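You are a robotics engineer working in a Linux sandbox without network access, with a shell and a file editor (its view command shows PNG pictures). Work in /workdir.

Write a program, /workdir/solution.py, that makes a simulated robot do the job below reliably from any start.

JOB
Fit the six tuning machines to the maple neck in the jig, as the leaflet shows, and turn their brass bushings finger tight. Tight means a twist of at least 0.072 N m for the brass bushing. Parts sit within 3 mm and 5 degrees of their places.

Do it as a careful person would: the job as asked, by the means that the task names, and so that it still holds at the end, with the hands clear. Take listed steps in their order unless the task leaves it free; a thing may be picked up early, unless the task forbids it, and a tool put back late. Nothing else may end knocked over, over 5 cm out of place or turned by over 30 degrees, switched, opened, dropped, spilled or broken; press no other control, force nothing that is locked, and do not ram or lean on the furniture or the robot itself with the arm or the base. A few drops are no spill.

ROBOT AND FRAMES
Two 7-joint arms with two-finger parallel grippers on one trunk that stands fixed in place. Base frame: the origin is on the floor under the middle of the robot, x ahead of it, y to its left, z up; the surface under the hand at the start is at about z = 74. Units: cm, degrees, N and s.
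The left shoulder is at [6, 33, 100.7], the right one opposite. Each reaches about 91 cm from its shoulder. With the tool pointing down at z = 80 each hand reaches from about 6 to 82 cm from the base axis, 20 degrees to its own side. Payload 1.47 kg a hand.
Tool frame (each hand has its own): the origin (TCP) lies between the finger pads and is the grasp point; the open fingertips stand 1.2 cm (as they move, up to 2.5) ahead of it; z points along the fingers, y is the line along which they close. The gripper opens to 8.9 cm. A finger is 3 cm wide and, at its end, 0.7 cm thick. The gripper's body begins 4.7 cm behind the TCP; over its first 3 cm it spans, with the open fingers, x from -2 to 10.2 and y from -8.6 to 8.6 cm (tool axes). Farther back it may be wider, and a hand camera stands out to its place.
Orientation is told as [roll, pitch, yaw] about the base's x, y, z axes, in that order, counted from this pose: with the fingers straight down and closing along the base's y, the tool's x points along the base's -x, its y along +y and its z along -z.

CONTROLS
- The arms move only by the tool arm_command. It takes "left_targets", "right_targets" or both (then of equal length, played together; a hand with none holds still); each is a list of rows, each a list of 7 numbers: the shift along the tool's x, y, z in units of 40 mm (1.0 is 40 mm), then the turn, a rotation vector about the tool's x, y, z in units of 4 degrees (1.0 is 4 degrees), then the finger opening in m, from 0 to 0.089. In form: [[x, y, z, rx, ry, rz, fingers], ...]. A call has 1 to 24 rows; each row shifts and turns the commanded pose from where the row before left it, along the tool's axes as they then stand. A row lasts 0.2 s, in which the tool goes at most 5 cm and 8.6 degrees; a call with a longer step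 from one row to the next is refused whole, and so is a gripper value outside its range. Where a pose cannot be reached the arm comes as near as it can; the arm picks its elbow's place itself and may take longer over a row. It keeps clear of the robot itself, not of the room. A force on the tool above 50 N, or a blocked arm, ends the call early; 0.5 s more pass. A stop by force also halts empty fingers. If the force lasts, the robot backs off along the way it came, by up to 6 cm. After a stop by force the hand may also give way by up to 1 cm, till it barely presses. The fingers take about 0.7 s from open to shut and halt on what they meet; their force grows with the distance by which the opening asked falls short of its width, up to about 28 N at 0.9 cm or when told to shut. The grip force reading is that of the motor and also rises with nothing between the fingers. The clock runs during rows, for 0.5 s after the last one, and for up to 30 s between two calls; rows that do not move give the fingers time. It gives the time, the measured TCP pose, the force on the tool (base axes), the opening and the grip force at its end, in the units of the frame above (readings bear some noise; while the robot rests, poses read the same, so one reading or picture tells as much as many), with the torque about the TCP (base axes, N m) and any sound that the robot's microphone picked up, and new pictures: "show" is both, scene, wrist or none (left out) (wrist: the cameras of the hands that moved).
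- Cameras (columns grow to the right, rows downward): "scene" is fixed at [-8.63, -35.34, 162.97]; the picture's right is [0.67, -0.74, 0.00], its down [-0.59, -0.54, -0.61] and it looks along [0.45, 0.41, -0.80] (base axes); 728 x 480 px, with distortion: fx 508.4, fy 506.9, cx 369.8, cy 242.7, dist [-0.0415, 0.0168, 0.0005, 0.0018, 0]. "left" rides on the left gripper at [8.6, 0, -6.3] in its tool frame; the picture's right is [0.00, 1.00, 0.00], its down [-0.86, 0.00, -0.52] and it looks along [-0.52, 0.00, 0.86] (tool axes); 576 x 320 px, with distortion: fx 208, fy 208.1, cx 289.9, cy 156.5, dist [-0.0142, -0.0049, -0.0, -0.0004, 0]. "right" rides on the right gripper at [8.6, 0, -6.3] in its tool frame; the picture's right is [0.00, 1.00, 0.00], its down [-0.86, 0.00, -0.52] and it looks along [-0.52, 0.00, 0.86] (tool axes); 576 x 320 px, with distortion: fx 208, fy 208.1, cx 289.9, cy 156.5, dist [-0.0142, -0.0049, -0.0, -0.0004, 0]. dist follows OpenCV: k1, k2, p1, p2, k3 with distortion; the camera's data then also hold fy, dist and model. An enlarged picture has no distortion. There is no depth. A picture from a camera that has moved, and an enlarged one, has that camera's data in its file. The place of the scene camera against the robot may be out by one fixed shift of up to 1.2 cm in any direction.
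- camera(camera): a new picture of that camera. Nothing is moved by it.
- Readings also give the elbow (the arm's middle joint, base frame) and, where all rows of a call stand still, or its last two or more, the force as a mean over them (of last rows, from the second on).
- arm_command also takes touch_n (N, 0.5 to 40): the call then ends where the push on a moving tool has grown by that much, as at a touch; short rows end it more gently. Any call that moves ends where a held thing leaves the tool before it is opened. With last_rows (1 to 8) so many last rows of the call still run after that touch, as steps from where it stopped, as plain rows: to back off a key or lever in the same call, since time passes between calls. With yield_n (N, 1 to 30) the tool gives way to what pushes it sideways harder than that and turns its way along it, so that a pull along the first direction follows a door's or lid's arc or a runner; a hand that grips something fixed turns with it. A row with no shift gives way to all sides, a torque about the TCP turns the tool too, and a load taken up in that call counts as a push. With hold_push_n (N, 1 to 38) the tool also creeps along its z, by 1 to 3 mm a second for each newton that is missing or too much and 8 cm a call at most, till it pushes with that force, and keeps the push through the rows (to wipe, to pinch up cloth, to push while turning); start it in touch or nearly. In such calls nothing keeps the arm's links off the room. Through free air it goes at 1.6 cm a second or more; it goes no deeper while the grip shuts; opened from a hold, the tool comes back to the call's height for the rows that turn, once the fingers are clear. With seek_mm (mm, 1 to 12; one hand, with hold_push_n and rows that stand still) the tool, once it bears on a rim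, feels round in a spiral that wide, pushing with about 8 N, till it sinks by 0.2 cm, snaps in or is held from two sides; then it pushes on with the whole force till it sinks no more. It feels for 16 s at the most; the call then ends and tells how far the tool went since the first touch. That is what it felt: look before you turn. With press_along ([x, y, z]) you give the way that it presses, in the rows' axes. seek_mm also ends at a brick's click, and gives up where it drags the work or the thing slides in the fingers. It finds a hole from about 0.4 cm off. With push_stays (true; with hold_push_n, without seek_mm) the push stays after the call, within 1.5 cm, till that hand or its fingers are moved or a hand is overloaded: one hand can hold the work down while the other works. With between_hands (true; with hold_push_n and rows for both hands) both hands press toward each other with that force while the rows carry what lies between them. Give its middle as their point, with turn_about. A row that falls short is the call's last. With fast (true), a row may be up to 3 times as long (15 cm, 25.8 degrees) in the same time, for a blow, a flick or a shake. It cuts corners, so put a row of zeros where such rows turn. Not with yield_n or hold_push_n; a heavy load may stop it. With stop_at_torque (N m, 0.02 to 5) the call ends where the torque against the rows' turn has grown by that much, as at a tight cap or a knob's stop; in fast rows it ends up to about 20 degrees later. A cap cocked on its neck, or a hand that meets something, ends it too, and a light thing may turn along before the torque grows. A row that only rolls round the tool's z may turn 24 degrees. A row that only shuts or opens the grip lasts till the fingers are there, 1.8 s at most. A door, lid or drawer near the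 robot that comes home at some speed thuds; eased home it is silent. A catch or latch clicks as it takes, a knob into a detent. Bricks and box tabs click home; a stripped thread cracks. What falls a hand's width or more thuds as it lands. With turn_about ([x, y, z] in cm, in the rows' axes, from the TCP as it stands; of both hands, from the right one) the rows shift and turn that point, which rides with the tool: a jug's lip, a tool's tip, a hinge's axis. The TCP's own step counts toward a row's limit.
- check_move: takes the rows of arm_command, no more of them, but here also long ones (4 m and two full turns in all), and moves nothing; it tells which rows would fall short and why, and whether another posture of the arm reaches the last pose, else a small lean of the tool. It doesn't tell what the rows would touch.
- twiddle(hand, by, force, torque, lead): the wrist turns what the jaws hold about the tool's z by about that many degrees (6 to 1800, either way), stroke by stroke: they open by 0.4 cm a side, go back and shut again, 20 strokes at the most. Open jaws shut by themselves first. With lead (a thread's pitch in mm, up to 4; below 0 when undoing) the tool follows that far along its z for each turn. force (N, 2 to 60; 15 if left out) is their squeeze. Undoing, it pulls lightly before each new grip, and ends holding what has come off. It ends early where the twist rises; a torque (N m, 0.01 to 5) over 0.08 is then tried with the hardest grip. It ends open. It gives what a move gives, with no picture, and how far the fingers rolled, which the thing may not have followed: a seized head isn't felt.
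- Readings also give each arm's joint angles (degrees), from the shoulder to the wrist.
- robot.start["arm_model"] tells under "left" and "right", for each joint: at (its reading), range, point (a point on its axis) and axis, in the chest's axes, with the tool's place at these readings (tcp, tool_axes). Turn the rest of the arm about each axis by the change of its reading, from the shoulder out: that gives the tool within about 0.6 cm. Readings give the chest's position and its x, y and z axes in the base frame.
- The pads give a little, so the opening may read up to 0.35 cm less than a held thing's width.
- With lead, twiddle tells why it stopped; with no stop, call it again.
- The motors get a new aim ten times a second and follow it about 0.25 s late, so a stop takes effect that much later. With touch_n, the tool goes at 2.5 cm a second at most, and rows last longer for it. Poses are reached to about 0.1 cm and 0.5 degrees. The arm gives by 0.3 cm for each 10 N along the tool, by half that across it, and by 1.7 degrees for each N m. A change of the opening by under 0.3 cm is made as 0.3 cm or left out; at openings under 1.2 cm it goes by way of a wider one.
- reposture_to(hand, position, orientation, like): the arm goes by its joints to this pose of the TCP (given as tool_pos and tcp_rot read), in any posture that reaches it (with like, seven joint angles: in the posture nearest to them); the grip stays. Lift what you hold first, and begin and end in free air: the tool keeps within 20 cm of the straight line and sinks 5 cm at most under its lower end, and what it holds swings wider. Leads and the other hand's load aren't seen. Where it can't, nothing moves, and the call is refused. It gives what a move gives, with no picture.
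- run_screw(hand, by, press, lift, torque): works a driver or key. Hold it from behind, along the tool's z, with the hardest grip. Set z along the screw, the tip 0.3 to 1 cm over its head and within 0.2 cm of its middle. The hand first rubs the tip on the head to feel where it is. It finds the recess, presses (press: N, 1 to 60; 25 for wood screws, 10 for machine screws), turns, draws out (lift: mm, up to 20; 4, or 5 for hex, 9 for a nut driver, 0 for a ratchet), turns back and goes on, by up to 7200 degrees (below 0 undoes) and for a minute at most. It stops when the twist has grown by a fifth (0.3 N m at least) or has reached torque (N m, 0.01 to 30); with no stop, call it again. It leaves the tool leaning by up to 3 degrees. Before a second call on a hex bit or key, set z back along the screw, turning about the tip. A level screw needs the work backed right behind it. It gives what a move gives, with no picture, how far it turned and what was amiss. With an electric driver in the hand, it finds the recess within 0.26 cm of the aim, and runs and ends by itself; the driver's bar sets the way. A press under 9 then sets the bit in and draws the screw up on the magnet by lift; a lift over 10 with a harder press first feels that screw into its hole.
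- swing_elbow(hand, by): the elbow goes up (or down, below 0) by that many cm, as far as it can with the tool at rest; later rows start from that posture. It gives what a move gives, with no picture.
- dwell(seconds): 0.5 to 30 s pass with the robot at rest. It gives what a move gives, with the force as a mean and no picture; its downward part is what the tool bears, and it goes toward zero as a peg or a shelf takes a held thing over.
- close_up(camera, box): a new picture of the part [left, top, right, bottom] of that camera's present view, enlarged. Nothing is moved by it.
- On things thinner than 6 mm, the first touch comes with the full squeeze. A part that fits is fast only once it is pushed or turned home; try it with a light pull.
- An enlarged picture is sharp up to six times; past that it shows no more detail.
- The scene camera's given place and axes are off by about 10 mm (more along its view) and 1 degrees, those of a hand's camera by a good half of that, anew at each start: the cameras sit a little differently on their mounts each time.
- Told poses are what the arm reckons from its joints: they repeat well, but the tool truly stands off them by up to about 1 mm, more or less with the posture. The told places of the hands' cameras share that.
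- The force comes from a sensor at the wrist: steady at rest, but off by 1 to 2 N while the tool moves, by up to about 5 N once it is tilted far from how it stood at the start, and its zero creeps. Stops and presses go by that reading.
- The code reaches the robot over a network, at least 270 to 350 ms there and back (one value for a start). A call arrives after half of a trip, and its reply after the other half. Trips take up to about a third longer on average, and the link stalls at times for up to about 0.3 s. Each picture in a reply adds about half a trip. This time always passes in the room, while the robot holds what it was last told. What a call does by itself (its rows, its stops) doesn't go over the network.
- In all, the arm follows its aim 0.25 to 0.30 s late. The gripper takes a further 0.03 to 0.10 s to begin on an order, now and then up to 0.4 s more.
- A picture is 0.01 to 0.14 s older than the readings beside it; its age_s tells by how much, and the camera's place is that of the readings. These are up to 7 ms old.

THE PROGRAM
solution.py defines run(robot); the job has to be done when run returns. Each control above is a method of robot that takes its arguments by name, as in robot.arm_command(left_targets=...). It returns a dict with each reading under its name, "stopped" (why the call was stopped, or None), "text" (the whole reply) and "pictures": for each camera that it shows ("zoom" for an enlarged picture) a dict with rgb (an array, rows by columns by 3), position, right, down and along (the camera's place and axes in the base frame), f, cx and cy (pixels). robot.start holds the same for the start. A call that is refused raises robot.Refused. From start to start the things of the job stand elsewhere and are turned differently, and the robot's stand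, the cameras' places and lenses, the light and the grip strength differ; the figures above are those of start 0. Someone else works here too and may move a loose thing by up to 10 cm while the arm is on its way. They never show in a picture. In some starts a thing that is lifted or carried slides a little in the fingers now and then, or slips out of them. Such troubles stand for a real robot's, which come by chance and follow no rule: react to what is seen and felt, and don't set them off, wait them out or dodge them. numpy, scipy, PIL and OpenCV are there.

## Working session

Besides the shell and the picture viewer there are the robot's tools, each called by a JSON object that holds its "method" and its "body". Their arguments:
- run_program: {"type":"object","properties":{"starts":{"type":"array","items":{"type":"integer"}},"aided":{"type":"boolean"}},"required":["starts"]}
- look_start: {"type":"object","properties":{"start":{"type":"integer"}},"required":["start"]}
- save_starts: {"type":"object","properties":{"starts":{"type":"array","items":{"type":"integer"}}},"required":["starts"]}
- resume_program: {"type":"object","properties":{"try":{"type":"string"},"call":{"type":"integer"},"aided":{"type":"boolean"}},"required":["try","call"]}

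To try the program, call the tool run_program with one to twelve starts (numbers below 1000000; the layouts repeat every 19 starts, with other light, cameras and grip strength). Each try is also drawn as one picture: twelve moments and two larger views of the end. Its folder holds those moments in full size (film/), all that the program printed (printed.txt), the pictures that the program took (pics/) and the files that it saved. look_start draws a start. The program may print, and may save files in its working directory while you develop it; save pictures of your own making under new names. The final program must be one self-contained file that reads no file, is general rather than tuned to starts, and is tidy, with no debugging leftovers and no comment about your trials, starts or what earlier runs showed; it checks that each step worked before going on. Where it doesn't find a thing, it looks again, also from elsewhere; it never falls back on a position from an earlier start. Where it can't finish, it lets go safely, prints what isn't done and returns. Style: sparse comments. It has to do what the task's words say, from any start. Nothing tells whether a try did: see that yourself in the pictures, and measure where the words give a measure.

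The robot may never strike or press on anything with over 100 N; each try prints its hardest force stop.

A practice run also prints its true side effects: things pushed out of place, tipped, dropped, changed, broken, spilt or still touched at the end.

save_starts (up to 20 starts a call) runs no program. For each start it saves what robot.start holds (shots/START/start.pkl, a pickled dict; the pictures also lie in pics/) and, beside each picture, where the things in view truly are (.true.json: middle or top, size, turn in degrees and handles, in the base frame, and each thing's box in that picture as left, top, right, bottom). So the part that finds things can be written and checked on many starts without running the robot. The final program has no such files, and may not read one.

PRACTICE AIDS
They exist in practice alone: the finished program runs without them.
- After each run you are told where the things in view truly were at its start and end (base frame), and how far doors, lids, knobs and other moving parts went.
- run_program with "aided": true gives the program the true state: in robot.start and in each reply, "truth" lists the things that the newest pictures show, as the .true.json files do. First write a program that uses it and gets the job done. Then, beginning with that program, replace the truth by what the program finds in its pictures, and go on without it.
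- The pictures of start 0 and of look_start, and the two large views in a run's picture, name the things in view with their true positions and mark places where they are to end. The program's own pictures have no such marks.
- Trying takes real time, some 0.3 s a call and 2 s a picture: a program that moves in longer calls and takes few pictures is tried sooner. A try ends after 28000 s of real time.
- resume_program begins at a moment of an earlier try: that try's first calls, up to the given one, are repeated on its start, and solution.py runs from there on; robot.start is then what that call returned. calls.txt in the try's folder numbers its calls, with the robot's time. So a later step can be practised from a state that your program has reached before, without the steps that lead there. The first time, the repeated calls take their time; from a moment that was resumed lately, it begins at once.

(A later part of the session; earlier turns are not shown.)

```bash
cd /workdir && cat src/a_base.py src/f_arm.py
```

```text
"""Fit six tuning machines to a guitar neck in its jig and turn their bushings finger tight.

Lengths are in cm and angles in degrees. Poses are 4 x 4 matrices in the base frame.
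"""
import collections
import contextlib
import itertools

import cv2
import numpy as np
from numpy.linalg import inv, norm
from scipy import ndimage
from scipy.spatial import ConvexHull
from scipy.spatial.transform import Rotation

TABLE = 74.0
UP = np.array([0.0, 0.0, 1.0])
FINGERS_DOWN = np.diag([-1.0, 1.0, -1.0, 1.0])


class Trouble(Exception):
    """A step did not work out."""


class NoWay(Trouble):
    """An arm cannot get to where it is wanted."""


class Stuck(Exception):
    """The job cannot go on."""


# ---------------------------------------------------------------- poses

def shift(x, y=0.0, z=0.0):
    T = np.eye(4)
    T[:3, 3] = x if np.ndim(x) else (x, y, z)
    return T


def turn(x, y=0.0, z=0.0):
    T = np.eye(4)
    T[:3, :3] = cv2.Rodrigues(np.radians(np.array(x if np.ndim(x) else (x, y, z), float)))[0]
    return T


def yawed(angle):
    return turn(0, 0, angle)


def nudge(six):
    return shift(six[:3]) @ turn(six[3:6])


def carry(T, points):
    return np.asarray(points, float) @ T[:3, :3].T + T[:3, 3]


def spot(T):
    return T[:3, 3].copy()


def attitude(T):
    return shift(-T[:3, 3]) @ T


def rotvec(T):
    return Rotation.from_matrix(T[:3, :3]).as_rotvec(degrees=True)


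def unit(v):
    return v / np.maximum(norm(v, axis=-1, keepdims=True), 1e-9)


def bearing(v):
    return float(np.degrees(np.arctan2(v[1], v[0])))


def heading(angle):
    return np.array([np.cos(np.radians(angle)), np.sin(np.radians(angle)), 0.0])


def wrap(angle, period=360.0):
    return (angle + period / 2) % period - period / 2


def tilt(T):
    return float(np.degrees(np.arccos(np.clip(T[2, 2], -1, 1))))


def swing(a, b):
    """The shortest turn that takes direction a to direction b."""
    axis = np.cross(a, b)
    return turn(unit(axis) * np.degrees(np.arctan2(norm(axis), np.dot(a, b))))


def grid(*axes):
    return np.array(list(itertools.product(*axes)), float)


def tool_pose(point, yaw, pitch=0.0):
    """A positive pitch raises the camera's side of the hand."""
    return shift(point) @ yawed(yaw) @ turn(0, pitch, 0) @ FINGERS_DOWN


# ---------------------------------------------------------------- the arms

UPPER_ARM, FOREARM, FLANGE, TIP = 29.8, 35.1, (0, 0, -24.7), 2.48


def held_at(point, yaw, pitch=0.0, along=0.0, depth=0.0):
    """The tool pose that has the point between its pads, that far along them and from their tips."""
    return tool_pose(point, yaw, pitch) @ shift(-along, 0, depth - TIP)


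def tool_angles(T):
    """Yaw, pitch and roll of a tool pose."""
    return Rotation.from_matrix((T @ FINGERS_DOWN)[:3, :3]).as_euler("ZYX", degrees=True)


def halfway(A, B):
    step = inv(A) @ B
    return A @ shift(spot(step) / 2) @ turn(rotvec(step) / 2)


def raised(T, z):
    return shift(0, 0, z - T[2, 3]) @ T


class Arm:
    """One arm with its gripper and camera."""

    def __init__(self, robot, name, room):
        self.robot, self.name, self.room = robot, name, room
        self.reading = robot.start
        self.aim = self.pose
        self.opening = min(self.read("grip_width"), 8.9)
        self.shoulder = np.add(robot.start["chest position"], robot.start["arm_model"][name]["point"][0])
        self.side = np.sign(self.shoulder[1])
        self.eye = Eye(robot.start["pictures"][name], self.pose)
        self.first_view = View(robot.start["pictures"][name], self.eye, self.opening)
        self.held = self.grip = self.origin = self.jig = None
        self.cramped = False
        room.columns += solids_of([prism(ring(8, 0, 8), -50, 8)], shift(self.shoulder))

    def read(self, key):
        return self.reading[f"{self.name}_{key}"]

    @property
    def pose(self):
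        T = shift(self.read("tool_pos"))
        T[:3, :3] = Rotation.from_euler("xyz", self.read("tcp_rot"), degrees=True).as_matrix()
        return T @ FINGERS_DOWN

    def boxes(self, opening=None):
        """The hand and what it holds, in the tool frame."""
        load = [carry(self.grip, solid) for solid in self.held.kind.shape] if self.held else []
        return np.array([*finger_boxes(self.read("grip_width") if opening is None else opening), *HAND,
                         *([solid.min(0), solid.max(0)] for solid in load)])

    def forearm(self, T):
        """With the elbow up: the distance from shoulder to wrist, the forearm's direction and the elbow's axis."""
        flange, axis = carry(T, FLANGE) - self.shoulder, T[:3, 2]
        wrist = flange - 7.6 * unit(flange - (flange @ axis) * axis)
        stretch, hinge = norm(wrist), heading(bearing(flange) + 90)
        dip = np.degrees(np.arccos(min((FOREARM ** 2 + stretch ** 2 - UPPER_ARM ** 2) / (2 * FOREARM * stretch), 1)))
        return stretch, carry(turn(hinge * (dip + 12.75)), unit(wrist)), hinge

    def wrist(self, T):
        """How far the last joint is from the middle of its range, where the camera faces away from the shoulder."""
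        angle = bearing(self.forearm(T)[1] @ T[:3, :3])
        joint = self.side * self.read("joint angles")[6]
        return angle if abs(angle) < 155 else joint + wrap(angle - joint)

    def slack(self, T):
        """About how many cm of reach are left at this pose: outward, inward, or till the wrist flips over."""
        stretch, forearm, hinge = self.forearm(T)
        bend = np.cross(forearm, T[:3, 2]) @ hinge
        return min(64.6 - stretch, stretch - 13.8, norm((carry(T, FLANGE) - self.shoulder)[:2]) - 15, 20 * (bend - 0.2))

    def reaches(self, T, spare=0.3, twist=150):
        return self.slack(T) > spare and abs(self.wrist(T)) < twist

    def strain(self, T):
        """A cost for going to this pose, which grows near the ends of the arm's reach."""
        wrist = self.wrist(T)
        return abs(wrist - self.wrist(self.aim)) / 40 + 0.3 * max(abs(wrist) - 110, 0) + 6 * max(2.5 - self.slack(T), 0)

    def course(self, A, B, step=4.0):
        """Poses from A to B, turning the way that the wrist can."""
        a, b = tool_angles(A), tool_angles(B)
        sweep = wrap(bearing(spot(B) - self.shoulder) - bearing(spot(A) - self.shoulder))
        guess = a[0] + self.wrist(B) - self.wrist(A) + sweep
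        b[0] = guess + wrap(b[0] - guess)
        count = int(max(norm(spot(B) - spot(A)) / step, norm(b - a) / min(8.0, 4 * step))) + 1
        poses = []
        for share in np.arange(1, count + 1) / count:
            yaw, pitch, roll = a + share * (b - a)
            poses.append(tool_pose(spot(A) + share * (spot(B) - spot(A)), yaw, pitch) @ turn(-roll, 0, 0))
        return poses

    def note(self, reply, aim=None):
        """Rows go on from the commanded pose, which lies between the last aim and the measured pose."""
        self.reading = reply
        near = aim is not None and not reply["stopped"] and norm(spot(aim) - spot(self.pose)) < 0.4
        self.aim = halfway(self.pose, aim) if near else self.pose
        return reply["stopped"]

    def send(self, poses, **options):
        steps = [inv(a) @ b for a, b in zip([self.aim] + poses, poses)]
        rows = [[*map(float, np.r_[spot(step), rotvec(step)].round(5) / 4), self.opening / 100] for step in steps]
        return self.note(self.robot.arm_command(**{f"{self.name}_targets": rows}, **options), poses[-1])

    def follow(self, poses, **options):
        """Pass through the poses; returns why the arm stopped early, if it did."""
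        for first in range(0, len(poses), 24):
            chunk = poses[first:first + 24]
            stopped = self.send(chunk, **options)
            if stopped:
                return stopped
            if norm(spot(self.pose) - spot(chunk[-1])) > 0.7 or norm(rotvec(inv(self.pose) @ chunk[-1])) > 4:
                self.cramped = True
                return "it fell short"
        return None

    def glide(self, *stops, step=4.0, **options):
        poses, last = [], self.aim
        for stop in stops:
            poses += self.course(last, stop, step)
            last = stop
        return self.follow(poses, **options)

    def move(self, *stops, step=4.0):
        stopped = self.glide(*stops, step=step)
        if self.held and not self.holds_on():
            raise Trouble(f"the {self.held.kind.name} slipped out of the fingers")
        if stopped:
            raise Trouble(f"the {self.name} arm did not get where it was sent ({stopped})")

    def fingers(self, opening):
        self.opening = opening
        self.follow([self.aim])
        return self.read("grip_width")

    def lifted(self, T, z):
        """The pose at that height, or as near below it as the arm reaches."""
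        while z > T[2, 3] + 1 and self.slack(raised(T, z)) < 0.3:
            z -= 1
        return raised(T, z)

    def drawn_in(self, T, reach, z):
        way = (carry(T, FLANGE) - self.shoulder) * (1, 1, 0)
        return shift(unit(way) * min(reach - norm(way), 0)) @ raised(T, z)

    def routes(self, T):
        """Ways to T over the things: straight, drawn toward the shoulder, or by a place in the open."""
        A = self.aim
        low, high = sorted((A[2, 3], T[2, 3]))
        yield [A, T]
        for heights in ([high, low, high + 2, high + 5], TABLE + np.array([11, 14, 18, 23]), [TABLE + 32]):
            middles = [(z, []) for z in heights]
            middles += [(z, [self.drawn_in(end, reach, z) for end in (A, T)])
                        for reach in (55, 45, 36, 29) for z in heights]
            middles += [(z, [shift(x, y, z) @ attitude(end) for end in (A, T)])
                        for x in (38, 32, 28, 25) for y in (0, (A[1, 3] + T[1, 3]) / 2) for z in heights]
            for z, middle in middles:
                if all(abs(self.wrist(P) - self.wrist(end)) < 90 and self.reaches(P, 0, 158)
                       for P, end in zip(middle, (A, T))):
                    yield [self.lifted(A, z), *middle, self.lifted(T, z)]

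    def way_to(self, T):
        """The first free route; with a load, the one that stays best over the table."""
        solids, boxes = self.room.solids(self.held), self.boxes(max(self.opening, self.read("grip_width")))
        above = [shift(0, 0, 12) @ end for end in (self.aim, T)]
        berth = 2.5 if self.held and self.held.kind is Neck else 1.0
        enough = min(berth, clearance(above, boxes, solids).min() - 0.1)
        least = min(0, self.slack(self.aim) - 0.1)
        ways = []
        for stops in self.routes(T):
            poses = [P for a, b in zip(stops, stops[1:]) for P in [a] + self.course(a, b, 2.0)]
            if clearance(poses, boxes, solids).min() > enough and all(self.slack(P) > least for P in poses):
                inside = self.room.inside(np.array([spot(P) for P in poses])) if self.held else [0]
                ways.append((min(inside), stops))
                if min(inside) >= min(inside[0], inside[-1], 8) - 0.1:
                    break
        if not ways:
            return None
        stops = max(ways, key=lambda way: way[0])[1]
        return [P for P in stops if not np.allclose(P, self.aim) and not np.allclose(P, T)] + [T]

    def rest_pose(self, x, y, wrist=0):
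        place = np.array([x, y * self.side, TABLE + 29])
        return tool_pose(place, bearing(place - self.shoulder) + 180 + wrist)

    def reposture(self, T):
        """Go to a pose in the open by the joints, with the elbow upright."""
        like = [-self.side * bearing(spot(T) - self.shoulder), -30, 0, 140, 0, 70, self.side * self.wrist(T)]
        with contextlib.suppress(self.robot.Refused):
            self.note(self.robot.reposture_to(hand=self.name, position=spot(T).tolist(), like=list(map(float, like)),
                                              orientation=tool_angles(T)[::-1].tolist()), T)
            self.cramped = False

    def straighten(self):
        """Rows let the joints wander toward their ends; when they have, start afresh."""
        _, _, elbow, _, twist, bend, _ = self.read("joint angles")
        if self.cramped or not self.held and (abs(elbow) > 50 or abs(twist) > 95 or bend < 0):
            if self.held is None or self.held.kind is not Neck:
                T = self.rest_pose(34, 22, np.clip(self.wrist(self.aim), -110, 110))
                if self.glide(*(self.way_to(T) or [self.lifted(self.aim, T[2, 3])])):
                    self.glide(raised(self.aim, max(self.aim[2, 3], TABLE + 20)))
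                if self.pose[2, 3] > TABLE + 17:
                    self.reposture(T)

    def travel(self, T):
        self.straighten()
        stops = self.way_to(T)
        if stops is None:
            raise NoWay(f"no free way for the {self.name} arm")
        self.move(*stops, step=2.5 if self.held else 4.0)

    def park(self):
        T = self.rest_pose(28, 45)
        if norm(spot(self.pose) - spot(T)) > 1:
            self.travel(T)
            if abs(self.read("joint angles")[2]) > 15:
                self.reposture(T)

    def leeway(self, poses, opening, solids):
        """For each pose, the room around the open hand as it comes straight down; below 0 if out of reach."""
        poses, boxes = np.array(poses), np.vstack([finger_boxes(opening), HAND])
        rooms = np.min([clearance(shift(0, 0, z) @ poses, boxes, solids) for z in (0, 2, 4, 6)], 0)
        reached = [room > 0 and self.reaches(T) and self.reaches(shift(0, 0, 6) @ T) for room, T in zip(rooms, poses)]
        return np.where(reached, rooms, -1.0)

    def fits(self, poses, opening, solids):
        return self.leeway(poses, opening, solids).max() > 0.25

    def feel(self, T, force, step):
        """Move toward T; returns whether the hand touched something on the way."""
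        stopped = self.glide(T, step=step, touch_n=force)
        if stopped and "force" not in stopped:
            raise Trouble(f"the {self.name} arm stopped ({stopped})")
        return bool(stopped)

    def touch(self, T, doubt):
        """The height of a surface that the fingertips meet within that distance of this pose."""
        self.move(shift(0, 0, doubt) @ T, step=1.5)
        if not self.feel(shift(0, 0, -doubt) @ T, 3, 0.12):
            raise Trouble(f"the {self.name} hand feels nothing where it should")
        return self.pose[2, 3] - TIP

    def rise(self, height):
        self.move(shift(0, 0, height) @ self.aim, step=2.0)

    def roll(self, opening, angle, then=(), **options):
        """Set the fingers, then turn about the tool's axis alone; returns why the arm stopped early, if it did."""
        self.opening = opening
        angles = np.linspace(0, angle, int(abs(angle) / 23.5) + 2)
        return self.send([self.aim @ yawed(a) for a in angles] + list(then), **options)

    def twist(self, torque):
        """Grip hard and turn on in small steps; returns whether the thing came to bear that torque at rest."""
        zero, width, felt = self.read("wrist_torque")[2], self.fingers(0), [0, 0]
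        while len(felt) < 22 and self.read("grip_width") < width + 0.14:
            self.send([self.aim @ yawed(2.5)] * 3)
            felt.append(self.read("wrist_torque")[2] - zero)
            if np.median(felt[-3:]) > torque:
                return True
        return False

    def holds_on(self):
        low, high = self.held.kind.widths
        return low < self.read("grip_width") < high

    def grasp(self, part, T):
        """Shut the fingers on a part that they were to hold at T; they draw it to the middle between them."""
        self.fingers(0)
        centring = shift(0, -carry(inv(self.pose) @ T, (0, 0, 1.5))[1], 0)
        self.held, self.grip, self.origin = part, centring @ inv(self.pose) @ part.pose, self.pose
        if not self.holds_on():
            self.release(part.kind.opening)
            raise Trouble(f"the fingers missed the {part.kind.name}")

    def release(self, opening):
        """Let go; the part is taken to stay where it was held."""
        part, self.held = self.held, None
        if part:
            part.put(self.pose @ self.grip)
        self.fingers(opening)

    def snap(self, point=None, width=None):
        """A picture, enlarged to span that width around the point."""
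        if point is None:
            picture = self.robot.camera(camera=self.name)["pictures"][self.name]
        else:
            box = self.eye.box(self.pose, point, width)
            picture = self.robot.close_up(camera=self.name, box=box)["pictures"]["zoom"]
        self.eye.compare(picture, self.pose)
        return View(picture, self.eye, self.read("grip_width"))

    def viewpoints(self, point, distance, yaw, pitch, aside):
        """Free poses that give a clear sight of the point, those nearest to the wish first."""
        camera = self.eye.mount @ nudge(self.eye.error)
        wishes = sorted(grid(np.arange(-165, 181, 15), (0, 12, -12, 24, -24, 36), (0, 4, 9, 16)),
                        key=lambda w: abs(w[0]) / 2 + abs(w[1]) + 3 * w[2])
        poses = [tool_pose(point, yaw + dyaw, pitch + dpitch) @ shift(-carry(camera, (aside, 0, distance + farther)))
                 for dyaw, dpitch, farther in wishes if -25 <= pitch + dpitch <= 50]
        poses = [T for T in poses if self.reaches(T, 1.0) and carry(T, (0, 0, 2.5))[2] > TABLE + 3]
        solids, screens = self.room.solids(self.held), self.room.screens(point)
        for first in range(0, len(poses), 40):
            batch = poses[first:first + 40]
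            for T, room in zip(batch, clearance(batch, self.boxes(), solids)):
                if room > 1.2 and not any(solid.hides(point, spot(T @ camera)) for solid in screens):
                    yield T

    def look(self, point, distance, yaw, pitch, width, aside=0):
        self.straighten()
        for T in itertools.islice(self.viewpoints(point, distance, yaw, pitch, aside), 8):
            stops = self.way_to(T)
            if stops:
                self.move(*stops)
                return self.snap(point, width)
        raise NoWay(f"the {self.name} hand has no view of the place")
```

```bash
cd /workdir && cat src/j_scout.py src/k_handle.py
```

```text
# ---------------------------------------------------------------- looking around

class Scout:
    """Keeps track of the things on the table with the hand cameras."""

    def __init__(self, robot):
        self.robot, self.room = robot, Room()
        self.left, self.right = Arm(robot, "left", self.room), Arm(robot, "right", self.room)
        self.arms = (self.left, self.right)
        self.missed, self.ready = None, False

    def use(self, arm):
        """Get the other arm out of the way."""
        (self.right if arm is self.left else self.left).park()
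        return arm

    def arms_for(self, point):
        return self.arms if point[1] > 17 else self.arms[::-1]

    def find_the_jig(self):
        views = [arm.first_view for arm in self.arms]
        for x in (38, 50, 30, None):
            score, jig = max((find_jig(view, (52, 0), 36) for view in views), key=lambda found: found[0])
            if score > 0.45:
                return jig, views
            if x is None:
                raise Trouble("the jig is nowhere to be seen")
            views = []
            for arm in self.arms:
                arm.move(raised(arm.pose, TABLE + 34), tool_pose((x, 18 * arm.side, TABLE + 34), 20 * arm.side, 15))
                views.append(arm.snap())

    def map_room(self, views):
        room = self.room
        room.edges = find_table(views, room.jig)
        score, leaflet = find_leaflet(views, room.jig)
        if score < 5:
            raise Trouble("the leaflet is nowhere to be seen")
        room.leaflet, _ = fit(views, lambda eye: SHEET_MARKS, leaflet, [1, 1, 0.01, 0.01, 0.01, 3], [1.0, 0.6])

    def calibrate(self, arm):
        """Find the true place of a hand's camera from views of the jig from several sides, and a touch on it."""
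        jig, views = self.room.jig, []
        middle = carry(jig, (0, 0, PLATE_TOP))
        for yaw, pitch, aside in ((0, 14, -12), (90, 22, 0), (90, -12, 11), (-90, -8, 0), (-90, 14, -11), (-40, 5, 11)):
            views.append(arm.look(middle, 22, yaw * arm.side, pitch, 30, aside * arm.side))
        for reaches in ([1.2, 0.8, 0.5, 0.3, 0.15, 0.1], [1.8, 1.2, 0.8, 0.5, 0.5, 0.3, 0.15, 0.1]):
            arm.eye.error = np.zeros(6)
            found, share = fit(views, jig_marks, jig, [2, 2, 1, 0.05, 0.05, 3], reaches, eye=arm.eye)
            if share > 0.7:
                break
        else:
            raise Trouble(f"the {arm.name} camera could not be calibrated on the jig")
        poses = [held_at(carry(found, (0, 0, PLATE_TOP)), tool_angles(arm.aim)[0] + angle)
                 for angle in sorted(range(-180, 180, 30), key=abs)]
        free = arm.leeway(shift(0, 0, 1) @ np.array(poses), arm.opening, self.room.furniture()) > 0.25
        if free.any():
            T = poses[free.argmax()]
            arm.travel(shift(0, 0, 1.5) @ T)
            found = raised(found, arm.touch(T, 0.9) - PLATE_TOP)
            arm.rise(3)
            found, _ = fit(views, jig_marks, found, [1, 1, 0.001, 0.05, 0.05, 1], [0.4, 0.25, 0.15, 0.1], eye=arm.eye)
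        arm.jig = self.room.jig = shift(spot(found)) @ yawed(bearing(found[:3, 0]))

    def get_bearings(self):
        self.room.jig, views = self.find_the_jig()
        for view in views:
            view.eye.table = table_colour(view, self.room.jig)
        self.map_room(views)
        for arm in self.arms:
            arm.opening = 2.2
            arm.park()
        for arm in self.arms:
            self.calibrate(self.use(arm))
            views.append(arm.look(carry(self.room.jig, (-2, 28 * arm.side + 10, 0)), 40, 0, 12, 200))
        self.map_room(views)
        self.locate_neck(views[2])
        self.room.clutter = [solid for view in views[2:] for solid in peg_boards(view, self.room)]
        for view in self.glances((90, point) for point in self.tiles()):
            self.take_in(view)
            if all(len(self.room.loose(kind, SURE)) >= len(POSTS) for kind in (Tuner, Bushing)):
                break
        self.ready = True

    def locate_neck(self, view=None):
        room = self.room
        for y, yaw in ((30, 0), (15, 40), (45, -40), (-20, 0), (None, None)):
            if view is not None:
                score, pose = find_neck(view, room)
                if score > 0.6:
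                    pose, share = fit([view], Neck.marks, pose, [1, 1, 0.02, 0.02, 0.02, 3], [1.2, 0.8, 0.5, 0.3],
                                      Neck.middle, screens=room.furniture())
                    if share > 0.85:
                        room.neck = Part(Neck, pose)
                        return
            if y is None:
                raise Trouble("the neck is nowhere to be seen")
            point = carry(room.jig, (-6, y, 0))
            view = self.use(self.arms_for(point)[0]).look(point, 40, yaw, 12, 200)

    def take_in(self, view):
        room = self.room
        for kind in (Tuner, Bushing):
            for part in spot_parts(view, kind, room):
                same = [other for other in room.loose(kind) if overlap(part, other)]
                if all(other.score < part.score for other in same):
                    room.parts = [other for other in room.parts if other not in same] + [part]

    def tiles(self):
        """Points that cover the table, row after row from its right end."""
        near, far, right, left = self.room.edges
        points = [carry(self.room.jig, (x, y, 0)) for row, y in enumerate(np.arange(right + 8, left, 13))
                  for x in (far - 14, near + 12)[::(-1) ** row]]
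        return [point for point in points if self.room.furniture()[len(JIG)].distance(point + UP) > -3]

    def glances(self, stations):
        """Views of one point after another, each from its side."""
        for yaw, point in stations:
            with contextlib.suppress(NoWay):
                yield self.use(self.arms_for(point)[0]).look(point, 27, yaw, 0, 40)

    def hunt(self, kind, stations, wanted):
        """Look for parts that may lie in any way on anything; returns whether that many loose ones are known."""
        room, guesses, tried = self.room, [], []

        def follow_up(bar):
            for part in sorted(guesses, key=lambda part: -part.score):
                if part.score > bar and not any(overlap(part, other) for other in tried + room.loose(kind, SURE)):
                    tried.append(part)
                    with contextlib.suppress(NoWay):
                        if self.inspect(part) and len(room.loose(kind, SURE)) >= wanted:
                            return True
            return False

        for view in self.glances(stations):
            guesses += spot_parts(view, kind, room, dropped=True)
            if follow_up(SURE):
                return True
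        return follow_up(0)

    def forget(self, part):
        """Give up a part that is not where it was taken to be; it is looked for nearby before the next step."""
        self.room.parts.remove(part)
        self.missed = part.kind, part.middle

    def find_missed(self):
        if self.missed:
            (kind, point), self.missed = self.missed, None
            point = point * (1, 1, 0) + TABLE * UP
            self.hunt(kind, [(yaw, point + 4 * heading(yaw)) for yaw in (90, 0, -90, 180)],
                      len(POSTS) - len(self.room.fitted(kind)))

    def next_part(self, kind):
        """Parts on the jig come first, then upright ones near to it, and those that gave trouble last."""
        room = self.room
        points = [spot(room.jig)] + self.tiles()
        if not room.loose(kind) and not any(self.hunt(kind, [(yaw, point) for point in points], 1)
                                            for yaw in (90, -90, 0, 180)):
            raise Stuck(f"no more {kind.name} is to be found")
        return min(room.loose(kind), key=lambda part: (
            part.middle[2] < room.jig[2, 3] + FLOOR + 0.3 or part.failures > 3, part.score < SURE, part.failures // 2,
            tilt(part.pose) > 20, norm(part.middle - spot(room.jig))))

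    def inspect(self, part):
        """See from two sides how a part lies, and in doubt from two more; returns whether it is there."""
        room, arm, kind = self.room, self.use(self.arms_for(part.middle)[0]), part.kind
        away = bearing(part.middle - arm.shoulder) + 180
        side = np.sign(arm.wrist(arm.aim)) or 1
        for angles in ((130, 50), (-25, -105)):
            views = [arm.look(part.middle, 19, away + side * angle, 0, 14) for angle in angles]
            pose, share = identify(views, kind, part.middle, room.fitted(kind))
            if not 0.4 < share < 0.7:
                break
        if share < 0.65:
            return False
        part.put(settled(kind, pose, arm.jig[2, 3]))
        part.score = INSPECTED
        room.parts = [part] + [other for other in room.parts if other is not part and (other.place is not None or not (
            norm(other.anchor - part.anchor) < 0.8 if other.score == INSPECTED else overlap(part, other)))]
        for view in views:
            self.take_in(view)
        return True

    def confirm(self, part):
        if not self.inspect(part):
            self.forget(part)
            raise Trouble(f"a {part.kind.name} is not where it was")


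# ---------------------------------------------------------------- picking up and setting down

ALONG = (0, -0.5, 0.5, -0.95, 0.95)


def above(T, floor):
    """Whether the corners of the fingertips stay clear of that level."""
    return carry(T, [(-1.5, 0, TIP), (1.5, 0, TIP)])[:, 2].min() > floor + 0.1


def fitting_holds(part, floor):
    """(cost, tool pose) of holds on an upright part that leave it in the camera's view."""
    if part.kind is Tuner:
        return [(abs(wrap(yaw, 180)) / 3 + abs(pitch), part.pose @ held_at(Tuner.handle, yaw, pitch, 0, 0.8))
                for yaw, pitch in grid(np.arange(-195, 16, 15), (0, 15, -15, 30, -25, 40))]
    # On the peg board the fingertips keep above the pegs, and take the hexagon instead of the flange.
    among_pegs = abs(part.pose[2, 3] - floor - PEG_BOARD) < 0.4
    return [(cost + 40 * abs(along), part.pose @ held_at(Bushing.handle, yaw, 0, along, depth))
            for cost, step, depth in ((90 * among_pegs, 7.5, 0.5), (30, 60, -0.13))
            for yaw, along in grid(np.arange(0, 360, step), ALONG)]


def outcome(kind, pose):
    """A cost for letting a part go like that: for the tilt that it comes to rest at, and for toppling there."""
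    rest = min(angle for angle in kind.tilts if angle > tilt(pose) - kind.recovery)
    return 2 * rest + abs(tilt(pose) - rest) / 2


def landing(kind, grip, floor):
    """The level tool pose that sets a held part down as upright and as gently as the fingers allow."""
    poses = [tool_pose((0, 0, 0), 0, pitch) for pitch in range(-34, 57, 2)]
    poses = [shift(0, 0, floor - foot(kind.shape, T @ grip)) @ T for T in poses]
    return min((T for T in poses if above(T, floor)), default=None,
               key=lambda T: outcome(kind, T @ grip) + 10 * carry(T @ grip, kind.middle)[2])


def righting_holds(part):
    """(cost, tool pose) of holds for setting a part down elsewhere; the more upright, the cheaper."""
    kind, lean, floor = part.kind, bearing(part.pose[:3, 2]), foot(part.kind.shape, part.pose)
    level = min(tilt(part.pose), 180 - tilt(part.pose)) < 6
    holds = []
    for (height, depth), yaw, pitch, along in itertools.product(
            kind.bites, (lean, lean + 180), (*range(-30, 41, 10), 48, 55), ALONG + (-1.25, 1.25)):
        handle = carry(part.pose, height * UP)
        T = held_at(handle, yaw, pitch, along, depth)
        grip = inv(T) @ part.pose
        down = landing(kind, grip, 0) if above(T, floor) else None
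        if down is not None:
            cost = outcome(kind, down @ grip) + abs(pitch) / 8 + 6 * along ** 4 - 12 * depth
            holds += [(cost, held_at(handle, yaw + extra, pitch, along, depth))
                      for extra in (np.arange(0, 180, 15) if level else [0])]
    if kind is Bushing:
        others = grid(np.arange(0, 360, 10), (0, -20, 20, 35, 52), ALONG + (-1.25, 1.25), (0.35, 0.55))
    elif abs(tilt(part.pose) - 90) < 35:
        others = grid((lean - 90, lean + 90), (0, -15, 15, 30), ALONG, (0, 0.4))
    else:
        others = []
    holds += [(500 + 40 * abs(along) + abs(pitch) - 30 * depth, held_at(part.anchor, yaw, pitch, along, depth))
              for yaw, pitch, along, depth in others]
    return [(cost, T) for cost, T in holds if above(T, floor)]


class Handler(Scout):
    """Picks parts up, and sets them down where they can be taken properly."""

    def best_hold(self, part, holds, least, other_arm, serves):
        """The arm and the tool pose of the cheapest hold that has room around it and serves its purpose."""
        own = [part.solids[k] for k in (0, 1, 3)] if part.kind is Tuner else []
        solids = [solid for solid in self.room.solids(part) if solid.distance(part.middle) < 35] + own
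        poses = np.array([T for _, T in holds]).reshape(-1, 4, 4)
        costs = np.array([cost for cost, _ in holds]) + sum(
            200 * ((poses[:, :3, 1] @ T[:3, 1]) * (poses[:, :3, 2] @ T[:3, 2])) ** 12 for T in part.failed_holds)
        options = []
        for rank, arm in enumerate(self.arms_for(part.middle)):
            clear = arm.leeway(poses, part.kind.opening, self.room.table())
            rooms = arm.leeway(poses, part.kind.opening, solids)
            options += [(cost + other_arm * rank + 150 * max(0.5 - room, 0) + arm.strain(T), arm, T)
                        for cost, T, room, height in zip(costs, poses, rooms, clear) if room > least and height > 0.2]
        return next(((arm, T) for _, arm, T in sorted(options, key=lambda option: option[0])[:150]
                     if serves(arm, inv(T) @ part.pose)), None)

    def pick(self, part, arm, T):
        kind, hold = part.kind, inv(part.pose) @ T
        arm.opening = kind.opening
        self.use(arm).travel(shift(0, 0, 3) @ T)
        view, screens = arm.snap(part.middle, 12), self.room.screens(part.anchor)
        if not any(solid.hides(part.anchor, spot(view.camera)) for solid in screens):
            pose, share = best_fit([view], kind.marks, nearby(part.pose, view), [0.3, 0.3, 0.003, 0.01, 0.01, 2],
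                                   [0.3, 0.2, 0.1, 0.06], kind.middle, screens=screens)
            if share < 0.6:
                raise Trouble(f"a {kind.name} has moved")
            part.put(pose)
        T = part.pose @ hold
        arm.move(shift(0, 0, 2.3) @ T)
        part.failed_holds.append(T)
        if arm.feel(T, 8, 0.5):
            raise Trouble(f"the fingers met something over a {kind.name}")
        arm.grasp(part, T)
        part.failed_holds.clear()
        arm.rise(4.2)

    def gauge(self, arm, view):
        """Measure how the held part sits in the fingers; a large change is a slide along them."""
        kind, tool = arm.held.kind, view.tool
        expected = tool @ arm.grip
        pose, share = best_fit([view], kind.marks, nearby(expected, view), [0.2, 0.1, 0.004, 0.3, 1.0, 4],
                               [0.25, 0.15, 0.1, 0.06], kind.middle, axes=tool)
        if share < 0.6 or norm(carry(pose, kind.middle) - carry(expected, kind.middle)) > 0.22:
            for drop in (0.2, 0.6, 1.0):
                other, better = fit([view], kind.marks, shift(0, 0, -drop) @ expected, [0.1, 0.1, 0.5, 0.5, 8, 8],
                                    [0.5, 0.3, 0.2, 0.1, 0.06], kind.middle, axes=tool)
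                if better > share - 0.02:
                    pose, share = other, better
        if share < 0.45:
            raise Trouble(f"the {kind.name} does not sit in the fingers as it should")
        arm.grip = inv(tool) @ pose

    def insert(self, arm, goal, rim, force, radius):
        """Lower the held part past a rim that high over the goal, or near it; returns whether it went in."""
        spots = [shift(radius * heading(60 * k)) @ yawed(2.5 * (-1) ** k) for k in range(6 if radius else 0)]
        for offset in [np.eye(4)] + spots:
            T = goal @ offset @ inv(arm.grip)
            arm.move(shift(0, 0, rim + 0.3) @ T, step=1.0)
            arm.feel(shift(0, 0, -0.35) @ T, force, 0.15)
            if (inv(goal) @ arm.pose @ arm.grip)[2, 3] < 0.42 * rim:
                return True
        return False

    def free_place(self, arm, part, grip):
        """A tool pose that sets the part on bare table; one that will still lie must be easy to take again."""
        room, kind = self.room, part.kind
        down = landing(kind, grip, arm.jig[2, 3])
        if down is None:
            return None
        down = shift(-carry(down @ grip, kind.middle) * (1, 1, 0)) @ down
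        pose, turns = down @ grip, [yawed(angle) for angle in range(40, 321, 10)]
        again = held_at(carry(pose, kind.handle), bearing(pose[:3, 2]) + 180, 0, -1.5)
        again = down if tilt(pose) < kind.recovery else again
        solids, base, places = room.solids(part), shift(arm.shoulder * (1, 1, 0)), []
        for out in map(shift, range(32, 65, 3)):
            reached = np.array([T for T in turns if all(arm.reaches(base @ out @ T @ P, 0.8) for P in (down, again))])
            places += [(base @ yawed(angle) @ out, reached) for angle in range(-80, 81, 4) if len(reached)]
        wish = carry(room.jig, (-3, -18, 0))
        for place, reached in sorted(places, key=lambda option: norm((spot(option[0]) - wish)[:2])):
            point = carry(place, (0, 0, TABLE + 0.5))
            if room.inside(point) > 7 and all(solid.distance(point) > 4.5 for solid in solids):
                rooms = [arm.leeway(place @ reached @ P, kind.opening, solids + room.table()) for P in (down, again)]
                free = place @ reached[np.min(rooms, 0) > 0.2]
                if len(free):
                    return min(free, key=lambda T: arm.strain(T @ down) + arm.strain(T @ again)) @ down
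        return None

    def set_down(self, arm):
        """Put a held part on a free place, or else back where it came from."""
        part = arm.held
        T = part.home @ inv(arm.grip) if part.kind is Neck else self.free_place(arm, part, arm.grip)
        T = arm.origin if T is None else T
        self.use(arm).travel(shift(0, 0, 3 if part.kind is Neck else 2) @ T)
        self.let_go(arm, T)

    def let_go(self, arm, T):
        depth, force = (0.6, 8) if arm.held.kind is Neck else (0.25, 3)
        opening = arm.held.kind.opening
        arm.feel(shift(0, 0, -depth) @ T, force, 0.2)
        arm.release(opening)
        arm.rise(4)

    def rearrange(self, part):
        """Set a part down again, more upright or easier to get at; failing that, one of its neighbours."""
        for other in sorted(self.room.loose(), key=lambda other: norm(other.middle - part.middle)):
            if other is part or norm(other.middle - part.middle) < 7 and self.inspect(other):
                hold = self.best_hold(other, righting_holds(other), 0.05, 250,
                                      lambda arm, grip: self.free_place(arm, other, grip) is not None)
                if hold:
                    self.pick(other, *hold)
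                    return self.set_down(hold[0])
        part.failures += 2
        raise Trouble(f"a {part.kind.name} cannot be got at")

    def fetch(self, kind, goals):
        """Pick up a part in a hold that also serves at one of the goals; returns the arm."""
        part = self.next_part(kind)
        part.failures += 1
        for _ in range(6):
            self.confirm(part)
            solids = self.room.solids(part)
            hold = tilt(part.pose) < 25 and self.best_hold(
                part, fitting_holds(part, self.room.jig[2, 3]), 0.2, 25,
                lambda arm, grip: arm.fits(goals @ inv(grip), kind.opening, solids))
            if hold:
                self.pick(part, *hold)
                return hold[0]
            self.rearrange(part)
        raise Trouble(f"a {kind.name} would not stand upright")

    def recover(self, arm):
        """Lift a hand and set down what it still holds."""
        part = arm.held
        if part and not arm.holds_on():
            arm.release(part.kind.opening)
            if part.kind is Neck:
                part.put(self.room.lowered(NECK, part.pose))
            else:
                self.forget(part)
        if arm.held:
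            arm.glide(arm.lifted(arm.pose, max(arm.pose[2, 3] + 3, TABLE + 11.5)), step=1.0)
            self.set_down(arm)
        elif arm.pose[2, 3] < TABLE + 11:
            arm.fingers(max(arm.opening, arm.read("grip_width"), Bushing.opening))
            arm.glide(raised(arm.pose, TABLE + 11.5), step=1.0)

    def unload(self, arm):
        """As a last resort, put the held thing straight down, if the table is under it."""
        pose = self.room.lowered(arm.held.kind.shape, arm.pose @ arm.grip)
        if self.room.inside(carry(pose, np.vstack(arm.held.kind.shape))).min() > 0:
            self.let_go(arm, pose @ inv(arm.grip))
```

```bash
cd /workdir && cat dev/t22.py; cat dev/ed.py; cat dev/spy.py; ls runs | tail -20; cat src/g_neck.py
```

```text
import sys; sys.path.insert(0,'/workdir/dev')
from mock import *
exec(open('/workdir/dev/spy.py').read().split('import io,base64,zlib')[1].split('STOP_AT=None')[0].join(['import io,base64,zlib','']))
np.set_printoptions(suppress=True,precision=2,linewidth=220)
run=sys.argv[1]; m,job=setup(int(run.split('start')[1])%19)
job.room=thaw(open(f'/workdir/runs/{run}/state_{sys.argv[2]}.txt').read())['room']
for a in job.arms: a.room=job.room; a.jig=job.room.jig; a.park()
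room=job.room
print('edges',np.array(room.edges),spot(room.jig))
for p in room.loose():
    print(p.kind.name,p.middle,tilt(p.pose),bearing(p.pose[:3,2]),p.failures,len(p.failed_holds))
    if tilt(p.pose)>30:
        H=sorted(righting_holds(p),key=lambda h:h[0])
        solids=[s for s in room.solids(p) if s.distance(p.middle)<35]
        for c,T in H[:int(sys.argv[3])]:
            g=inv(T)@p.pose; D=landing(p.kind,g,0)
            print('%.0f'%c,tool_angles(T).round(),carry(g,p.kind.handle),'land %.0f t%.0f'%(tool_angles(D)[1],tilt(D@g)) if D is not None else None,
              [( '%.2f %.2f sl%.1f u%.0f st%.0f'%(a.leeway([T],2.3,room.table())[0],a.leeway([T],2.3,solids)[0],a.slack(T),a.wrist(T),a.strain(T)), job.free_place(a,p,g) is not None) for a in job.arms[::-1]])
def sub(path, old, new):
    path='/workdir/src/'+path if not path.startswith('/') else path
    s=open(path).read(); assert s.count(old)==1, (path, s.count(old), old); open(path,'w').write(s.replace(old,new))
# ---- dev logging
import pickle, time, traceback, sys, builtins
_LOGF=open('log.txt','a',buffering=1); _PICS=open('pics.pkl','ab'); _ST={'clock':0,'n':0,'truth':None,'t0':time.time()}
def log(*a): builtins.print('%4.0f'%_ST['clock'],*a,file=_LOGF)
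def print(*a):
    log('PRINT',*a); builtins.print('%.0f'%_ST['clock'],*a)
def pz(T): return '%s y%.1f t%.1f'%(spot(T).round(2),bearing(T[:3,0]),tilt(T))
_note=Arm.note
def note_spy(self,reply,aim=None):
    r=_note(self,reply,aim); _ST['clock']=reply['clock']
    extra=[l for l in reply['text'].split('\n') if not l.startswith(('left_','right_','chest','clock')) and 'joints allow' not in l]
    miss=(spot(self.pose)-spot(aim)).round(2) if aim is not None else ''
    log('   mv',self.name[0],spot(self.pose).round(2),tool_angles(self.pose).round(1),'u%.0f'%self.wrist(self.pose),'J',*np.round(self.read('joint angles')).astype(int),'w',self.read('grip_width'),'F',self.read('ft_force'),'M',self.read('wrist_torque'),'miss',miss,extra or '')
    return r
Arm.note=note_spy
_view=View.__init__
def view_spy(self,picture,eye,opening):
    _view(self,picture,eye,opening); _ST['n']+=1; self.n=_ST['n']
    p=dict(picture); p['rgb']=cv2.imencode('.jpg',p['rgb'],[1,97,cv2.IMWRITE_JPEG_SAMPLING_FACTOR,cv2.IMWRITE_JPEG_SAMPLING_FACTOR_444])[1]
    who=[f.name for f in traceback.extract_stack()[-6:-1] if f.name not in('snap','look','<listcomp>','attempt')]
    pickle.dump(dict(n=self.n,picture=p,eye=dict(vars(eye)),opening=opening,who=who,truth=_ST['truth'],clock=_ST['clock']),_PICS); _PICS.flush()
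    log('  pic',self.n,who[-1])
View.__init__=view_spy
_fit=fit
def _logfit(who,views,marks_of,T,P,s,about,k):
    ax=k.get('axes',np.eye(4))[:3,:3]
    log('  fit',who,[v.n for v in views],'%.2f'%s,pz(P),'d',((carry(P,about)-carry(T,about))@ax).round(2),(rotvec(P@inv(T))@ax).round(1))
    pickle.dump(dict(fit=who,views=[v.n for v in views],T=T,P=P,share=s,errors=[v.eye.error.copy() for v in views],told=[v.told for v in views],marks=[marks_of(carry(inv(P),spot(v.camera))) for v in views]),_PICS); _PICS.flush()
def fit(views,marks_of,T,slack,reaches,about=(0,0,0),**k):
    P,s=_fit(views,marks_of,T,slack,reaches,about,**k); who=traceback.extract_stack()[-2].name
    if who not in('identify','<genexpr>','<listcomp>'): _logfit(who,views,marks_of,T,P,s,about,k)
    return P,s
_best_fit=best_fit
def best_fit(views,marks_of,starts,slack,reaches,about=(0,0,0),**k):
    P,s=_best_fit(views,marks_of,starts,slack,reaches,about,**k)
    if traceback.extract_stack()[-2].name!='identify': _logfit(traceback.extract_stack()[-2].name,views,marks_of,starts[0],P,s,about,k)
    return P,s
_identify=identify
def identify(views,kind,point,known):
    P,s=_identify(views,kind,point,known)
    log('  identify',kind.name,[v.n for v in views],'%.2f'%s,pz(P) if P is not None else None,'foot %.2f'%foot(kind.shape,P) if P is not None else '')
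    if P is not None: pickle.dump(dict(fit='identify',views=[v.n for v in views],T=P,P=P,share=s,errors=[v.eye.error.copy() for v in views],told=[v.told for v in views],marks=[kind.marks(carry(inv(P),spot(v.camera))) for v in views]),_PICS)
    return P,s
class Tap:
    def __init__(self,robot): self._r=robot; self.calls=0
    def __getattr__(self,name):
        a=getattr(self._r,name)
        if name in('start','Refused') or not callable(a): return a
        def call(**k):
            self.calls+=1; r=a(**k)
            if r.get('truth') and name in('camera','close_up'):
                _ST['truth']=r['truth']
                hand=[(t['name'][:4],t['centre'],t['yaw'],t['tilt']) for t in r['truth'] if t['name'][0] in 'tbm' and t['foot_top_z'][0]>75.2 and (t['name'][0]!='t' or t['foot_top_z'][0]>76.5 or t['tilt']>1)]
                if hand: log('  truth',*hand)
            return r
        return call
_persist=Job.attempt
def persist_spy(self,step,*a,**k):
    log('STEP',step.__name__,a,'call',self.robot.calls,'real %.0f'%(time.time()-_ST['t0']))
    try:
        st=dict(room=self.room,missed=self.missed,ready=self.ready,tight=self.tight,arms={m.name:{k:v for k,v in vars(m).items() if k not in('robot','reading','first_view')} for m in self.arms})
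        open('state_%d.txt'%self.robot.calls,'w').write(freeze(st))
    except Exception as e: log('state',e)
    if time.time()-_ST['t0']>LIMIT: raise Stuck('dev time limit')
    if STOP_AT and STOP_AT==(step.__name__,*a): raise Stuck('dev stop')
    r=_persist(self,step,*a,**k)
    if step.__name__=='get_bearings' and self.ready:
        for m in self.arms: log('CAL',m.name,m.eye.error.round(2),pz(m.jig))
        log('PARTS',[(p.kind.name[0],p.middle[:2].round(1).tolist(),round(p.score,2)) for p in self.room.parts],'clutter',[(s.corners.min(0).round().tolist(),s.corners.max(0).round().tolist()) for s in self.room.clutter])
    return r
Job.attempt=persist_spy
import io,base64,zlib
class _P(pickle.Pickler):
    def persistent_id(self,o): return o.__name__ if isinstance(o,type) and o.__name__ in('Room','Part','Solid','Eye','Tuner','Bushing','Neck') else None
    def reducer_override(self,o):
        if type(o).__name__ in('Room','Part','Solid','Eye'): return (object.__new__,(type(o),),dict(vars(o)))
        return NotImplemented
class _U(pickle.Unpickler):
    def persistent_load(self,n): return globals()[n]
def freeze(o): b=io.BytesIO(); _P(b).dump(o); return base64.b64encode(zlib.compress(b.getvalue())).decode()
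def thaw(s): return _U(io.BytesIO(zlib.decompress(base64.b64decode(s)))).load()
STOP_AT=None; STATE=None; LIMIT=1500
_init=Job.__init__
def init_spy(self,robot):
    if STATE is None: return _init(self,robot)
    st=thaw(STATE); self.robot=robot; self.room,self.missed,self.ready,self.tight=st['room'],st['missed'],st['ready'],st['tight']
    for n,v in st['arms'].items():
        a=Arm.__new__(Arm); vars(a).update(v); a.robot=robot; a.reading=robot.start
        if n+'_tool_pos' not in robot.start: a.reading=robot.dwell(seconds=0.5)
        setattr(self,n,a)
    self.arms=(self.left,self.right)
Job.__init__=init_spy
_run=run
def run(robot):
    np.set_printoptions(suppress=True,linewidth=200)
    try: _run(Tap(robot))
    finally: log('END real %.0f'%(time.time()-_ST['t0'])); builtins.print('clock %.0f real %.0f'%(_ST['clock'],time.time()-_ST['t0']))
026_start193
026_start217
027_start196
027_start200
028_start197
028_start208
029_start195
029_start215
030_start214
030_start234
031_start211
031_start218
032_start213
032_start220
032_start221
032_start222
032_start223
032_start224
032_start225
032_start236
# ---------------------------------------------------------------- finding the neck

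HOLE_MARKS = np.vstack([marks_on(HOLE + (x, y, 0), DARK_INSIDE, 0.3) for x, y in POSTS])
HEAD_MARKS = marks_on(at_height(HEAD, HEAD_TOP - 0.05), LIGHT_INSIDE, 0.3, 0.4)
HEAD_MARKS = HEAD_MARKS[HEAD_MARKS[:, 1] < 7.5]
BOARD_MARKS = marks_on(at_height(BOARD, BOARD_TOP), ANY_EDGE, 0.5, 0.4)
BOARD_MARKS = BOARD_MARKS[BOARD_MARKS[:, 1] > 9]


class Neck:
    name = "neck"
    shape = NECK
    anchor = middle = np.array([0, BALANCE, BOARD_TOP])
    opening, widths = 6.4, (4.3, 5.1)

    @staticmethod
    def marks(eye):
        """The head's outline counts only where no side wall shows below it."""
        back = ((eye - HEAD_MARKS[:, :3]) * HEAD_MARKS[:, 6:9]).sum(1) > 0
        return np.vstack([HOLE_MARKS, HEAD_MARKS[back], BOARD_MARKS])


def draw_neck(stamp, T):
    def outline(points):
        return carry(T @ shift(0, -21.5, 0), at_height(points, 0))

    pattern = stamp.fill(outline(BOARD), 0.6, stamp.fill(outline(HEAD)))
    return pattern, cv2.dilate((pattern > 0).astype(np.float32), np.ones((7, 7)))


def find_neck(view, room):
    """Where the neck lies on the table, if it is in view: (score, pose)."""
    near, far, right, left = room.edges
    chart = Chart(room.jig @ shift(0, 0, 2), (near - 4, far), (right, left), 0.5)
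    tints = np.clip(tint(view)[..., 0], 0, 0.6)
    score, T = best_match(view, chart, tints, draw_neck, np.arange(0, 360, 4), 31, room.furniture())
    return score, None if T is None else T @ shift(0, -21.5, -2)
```

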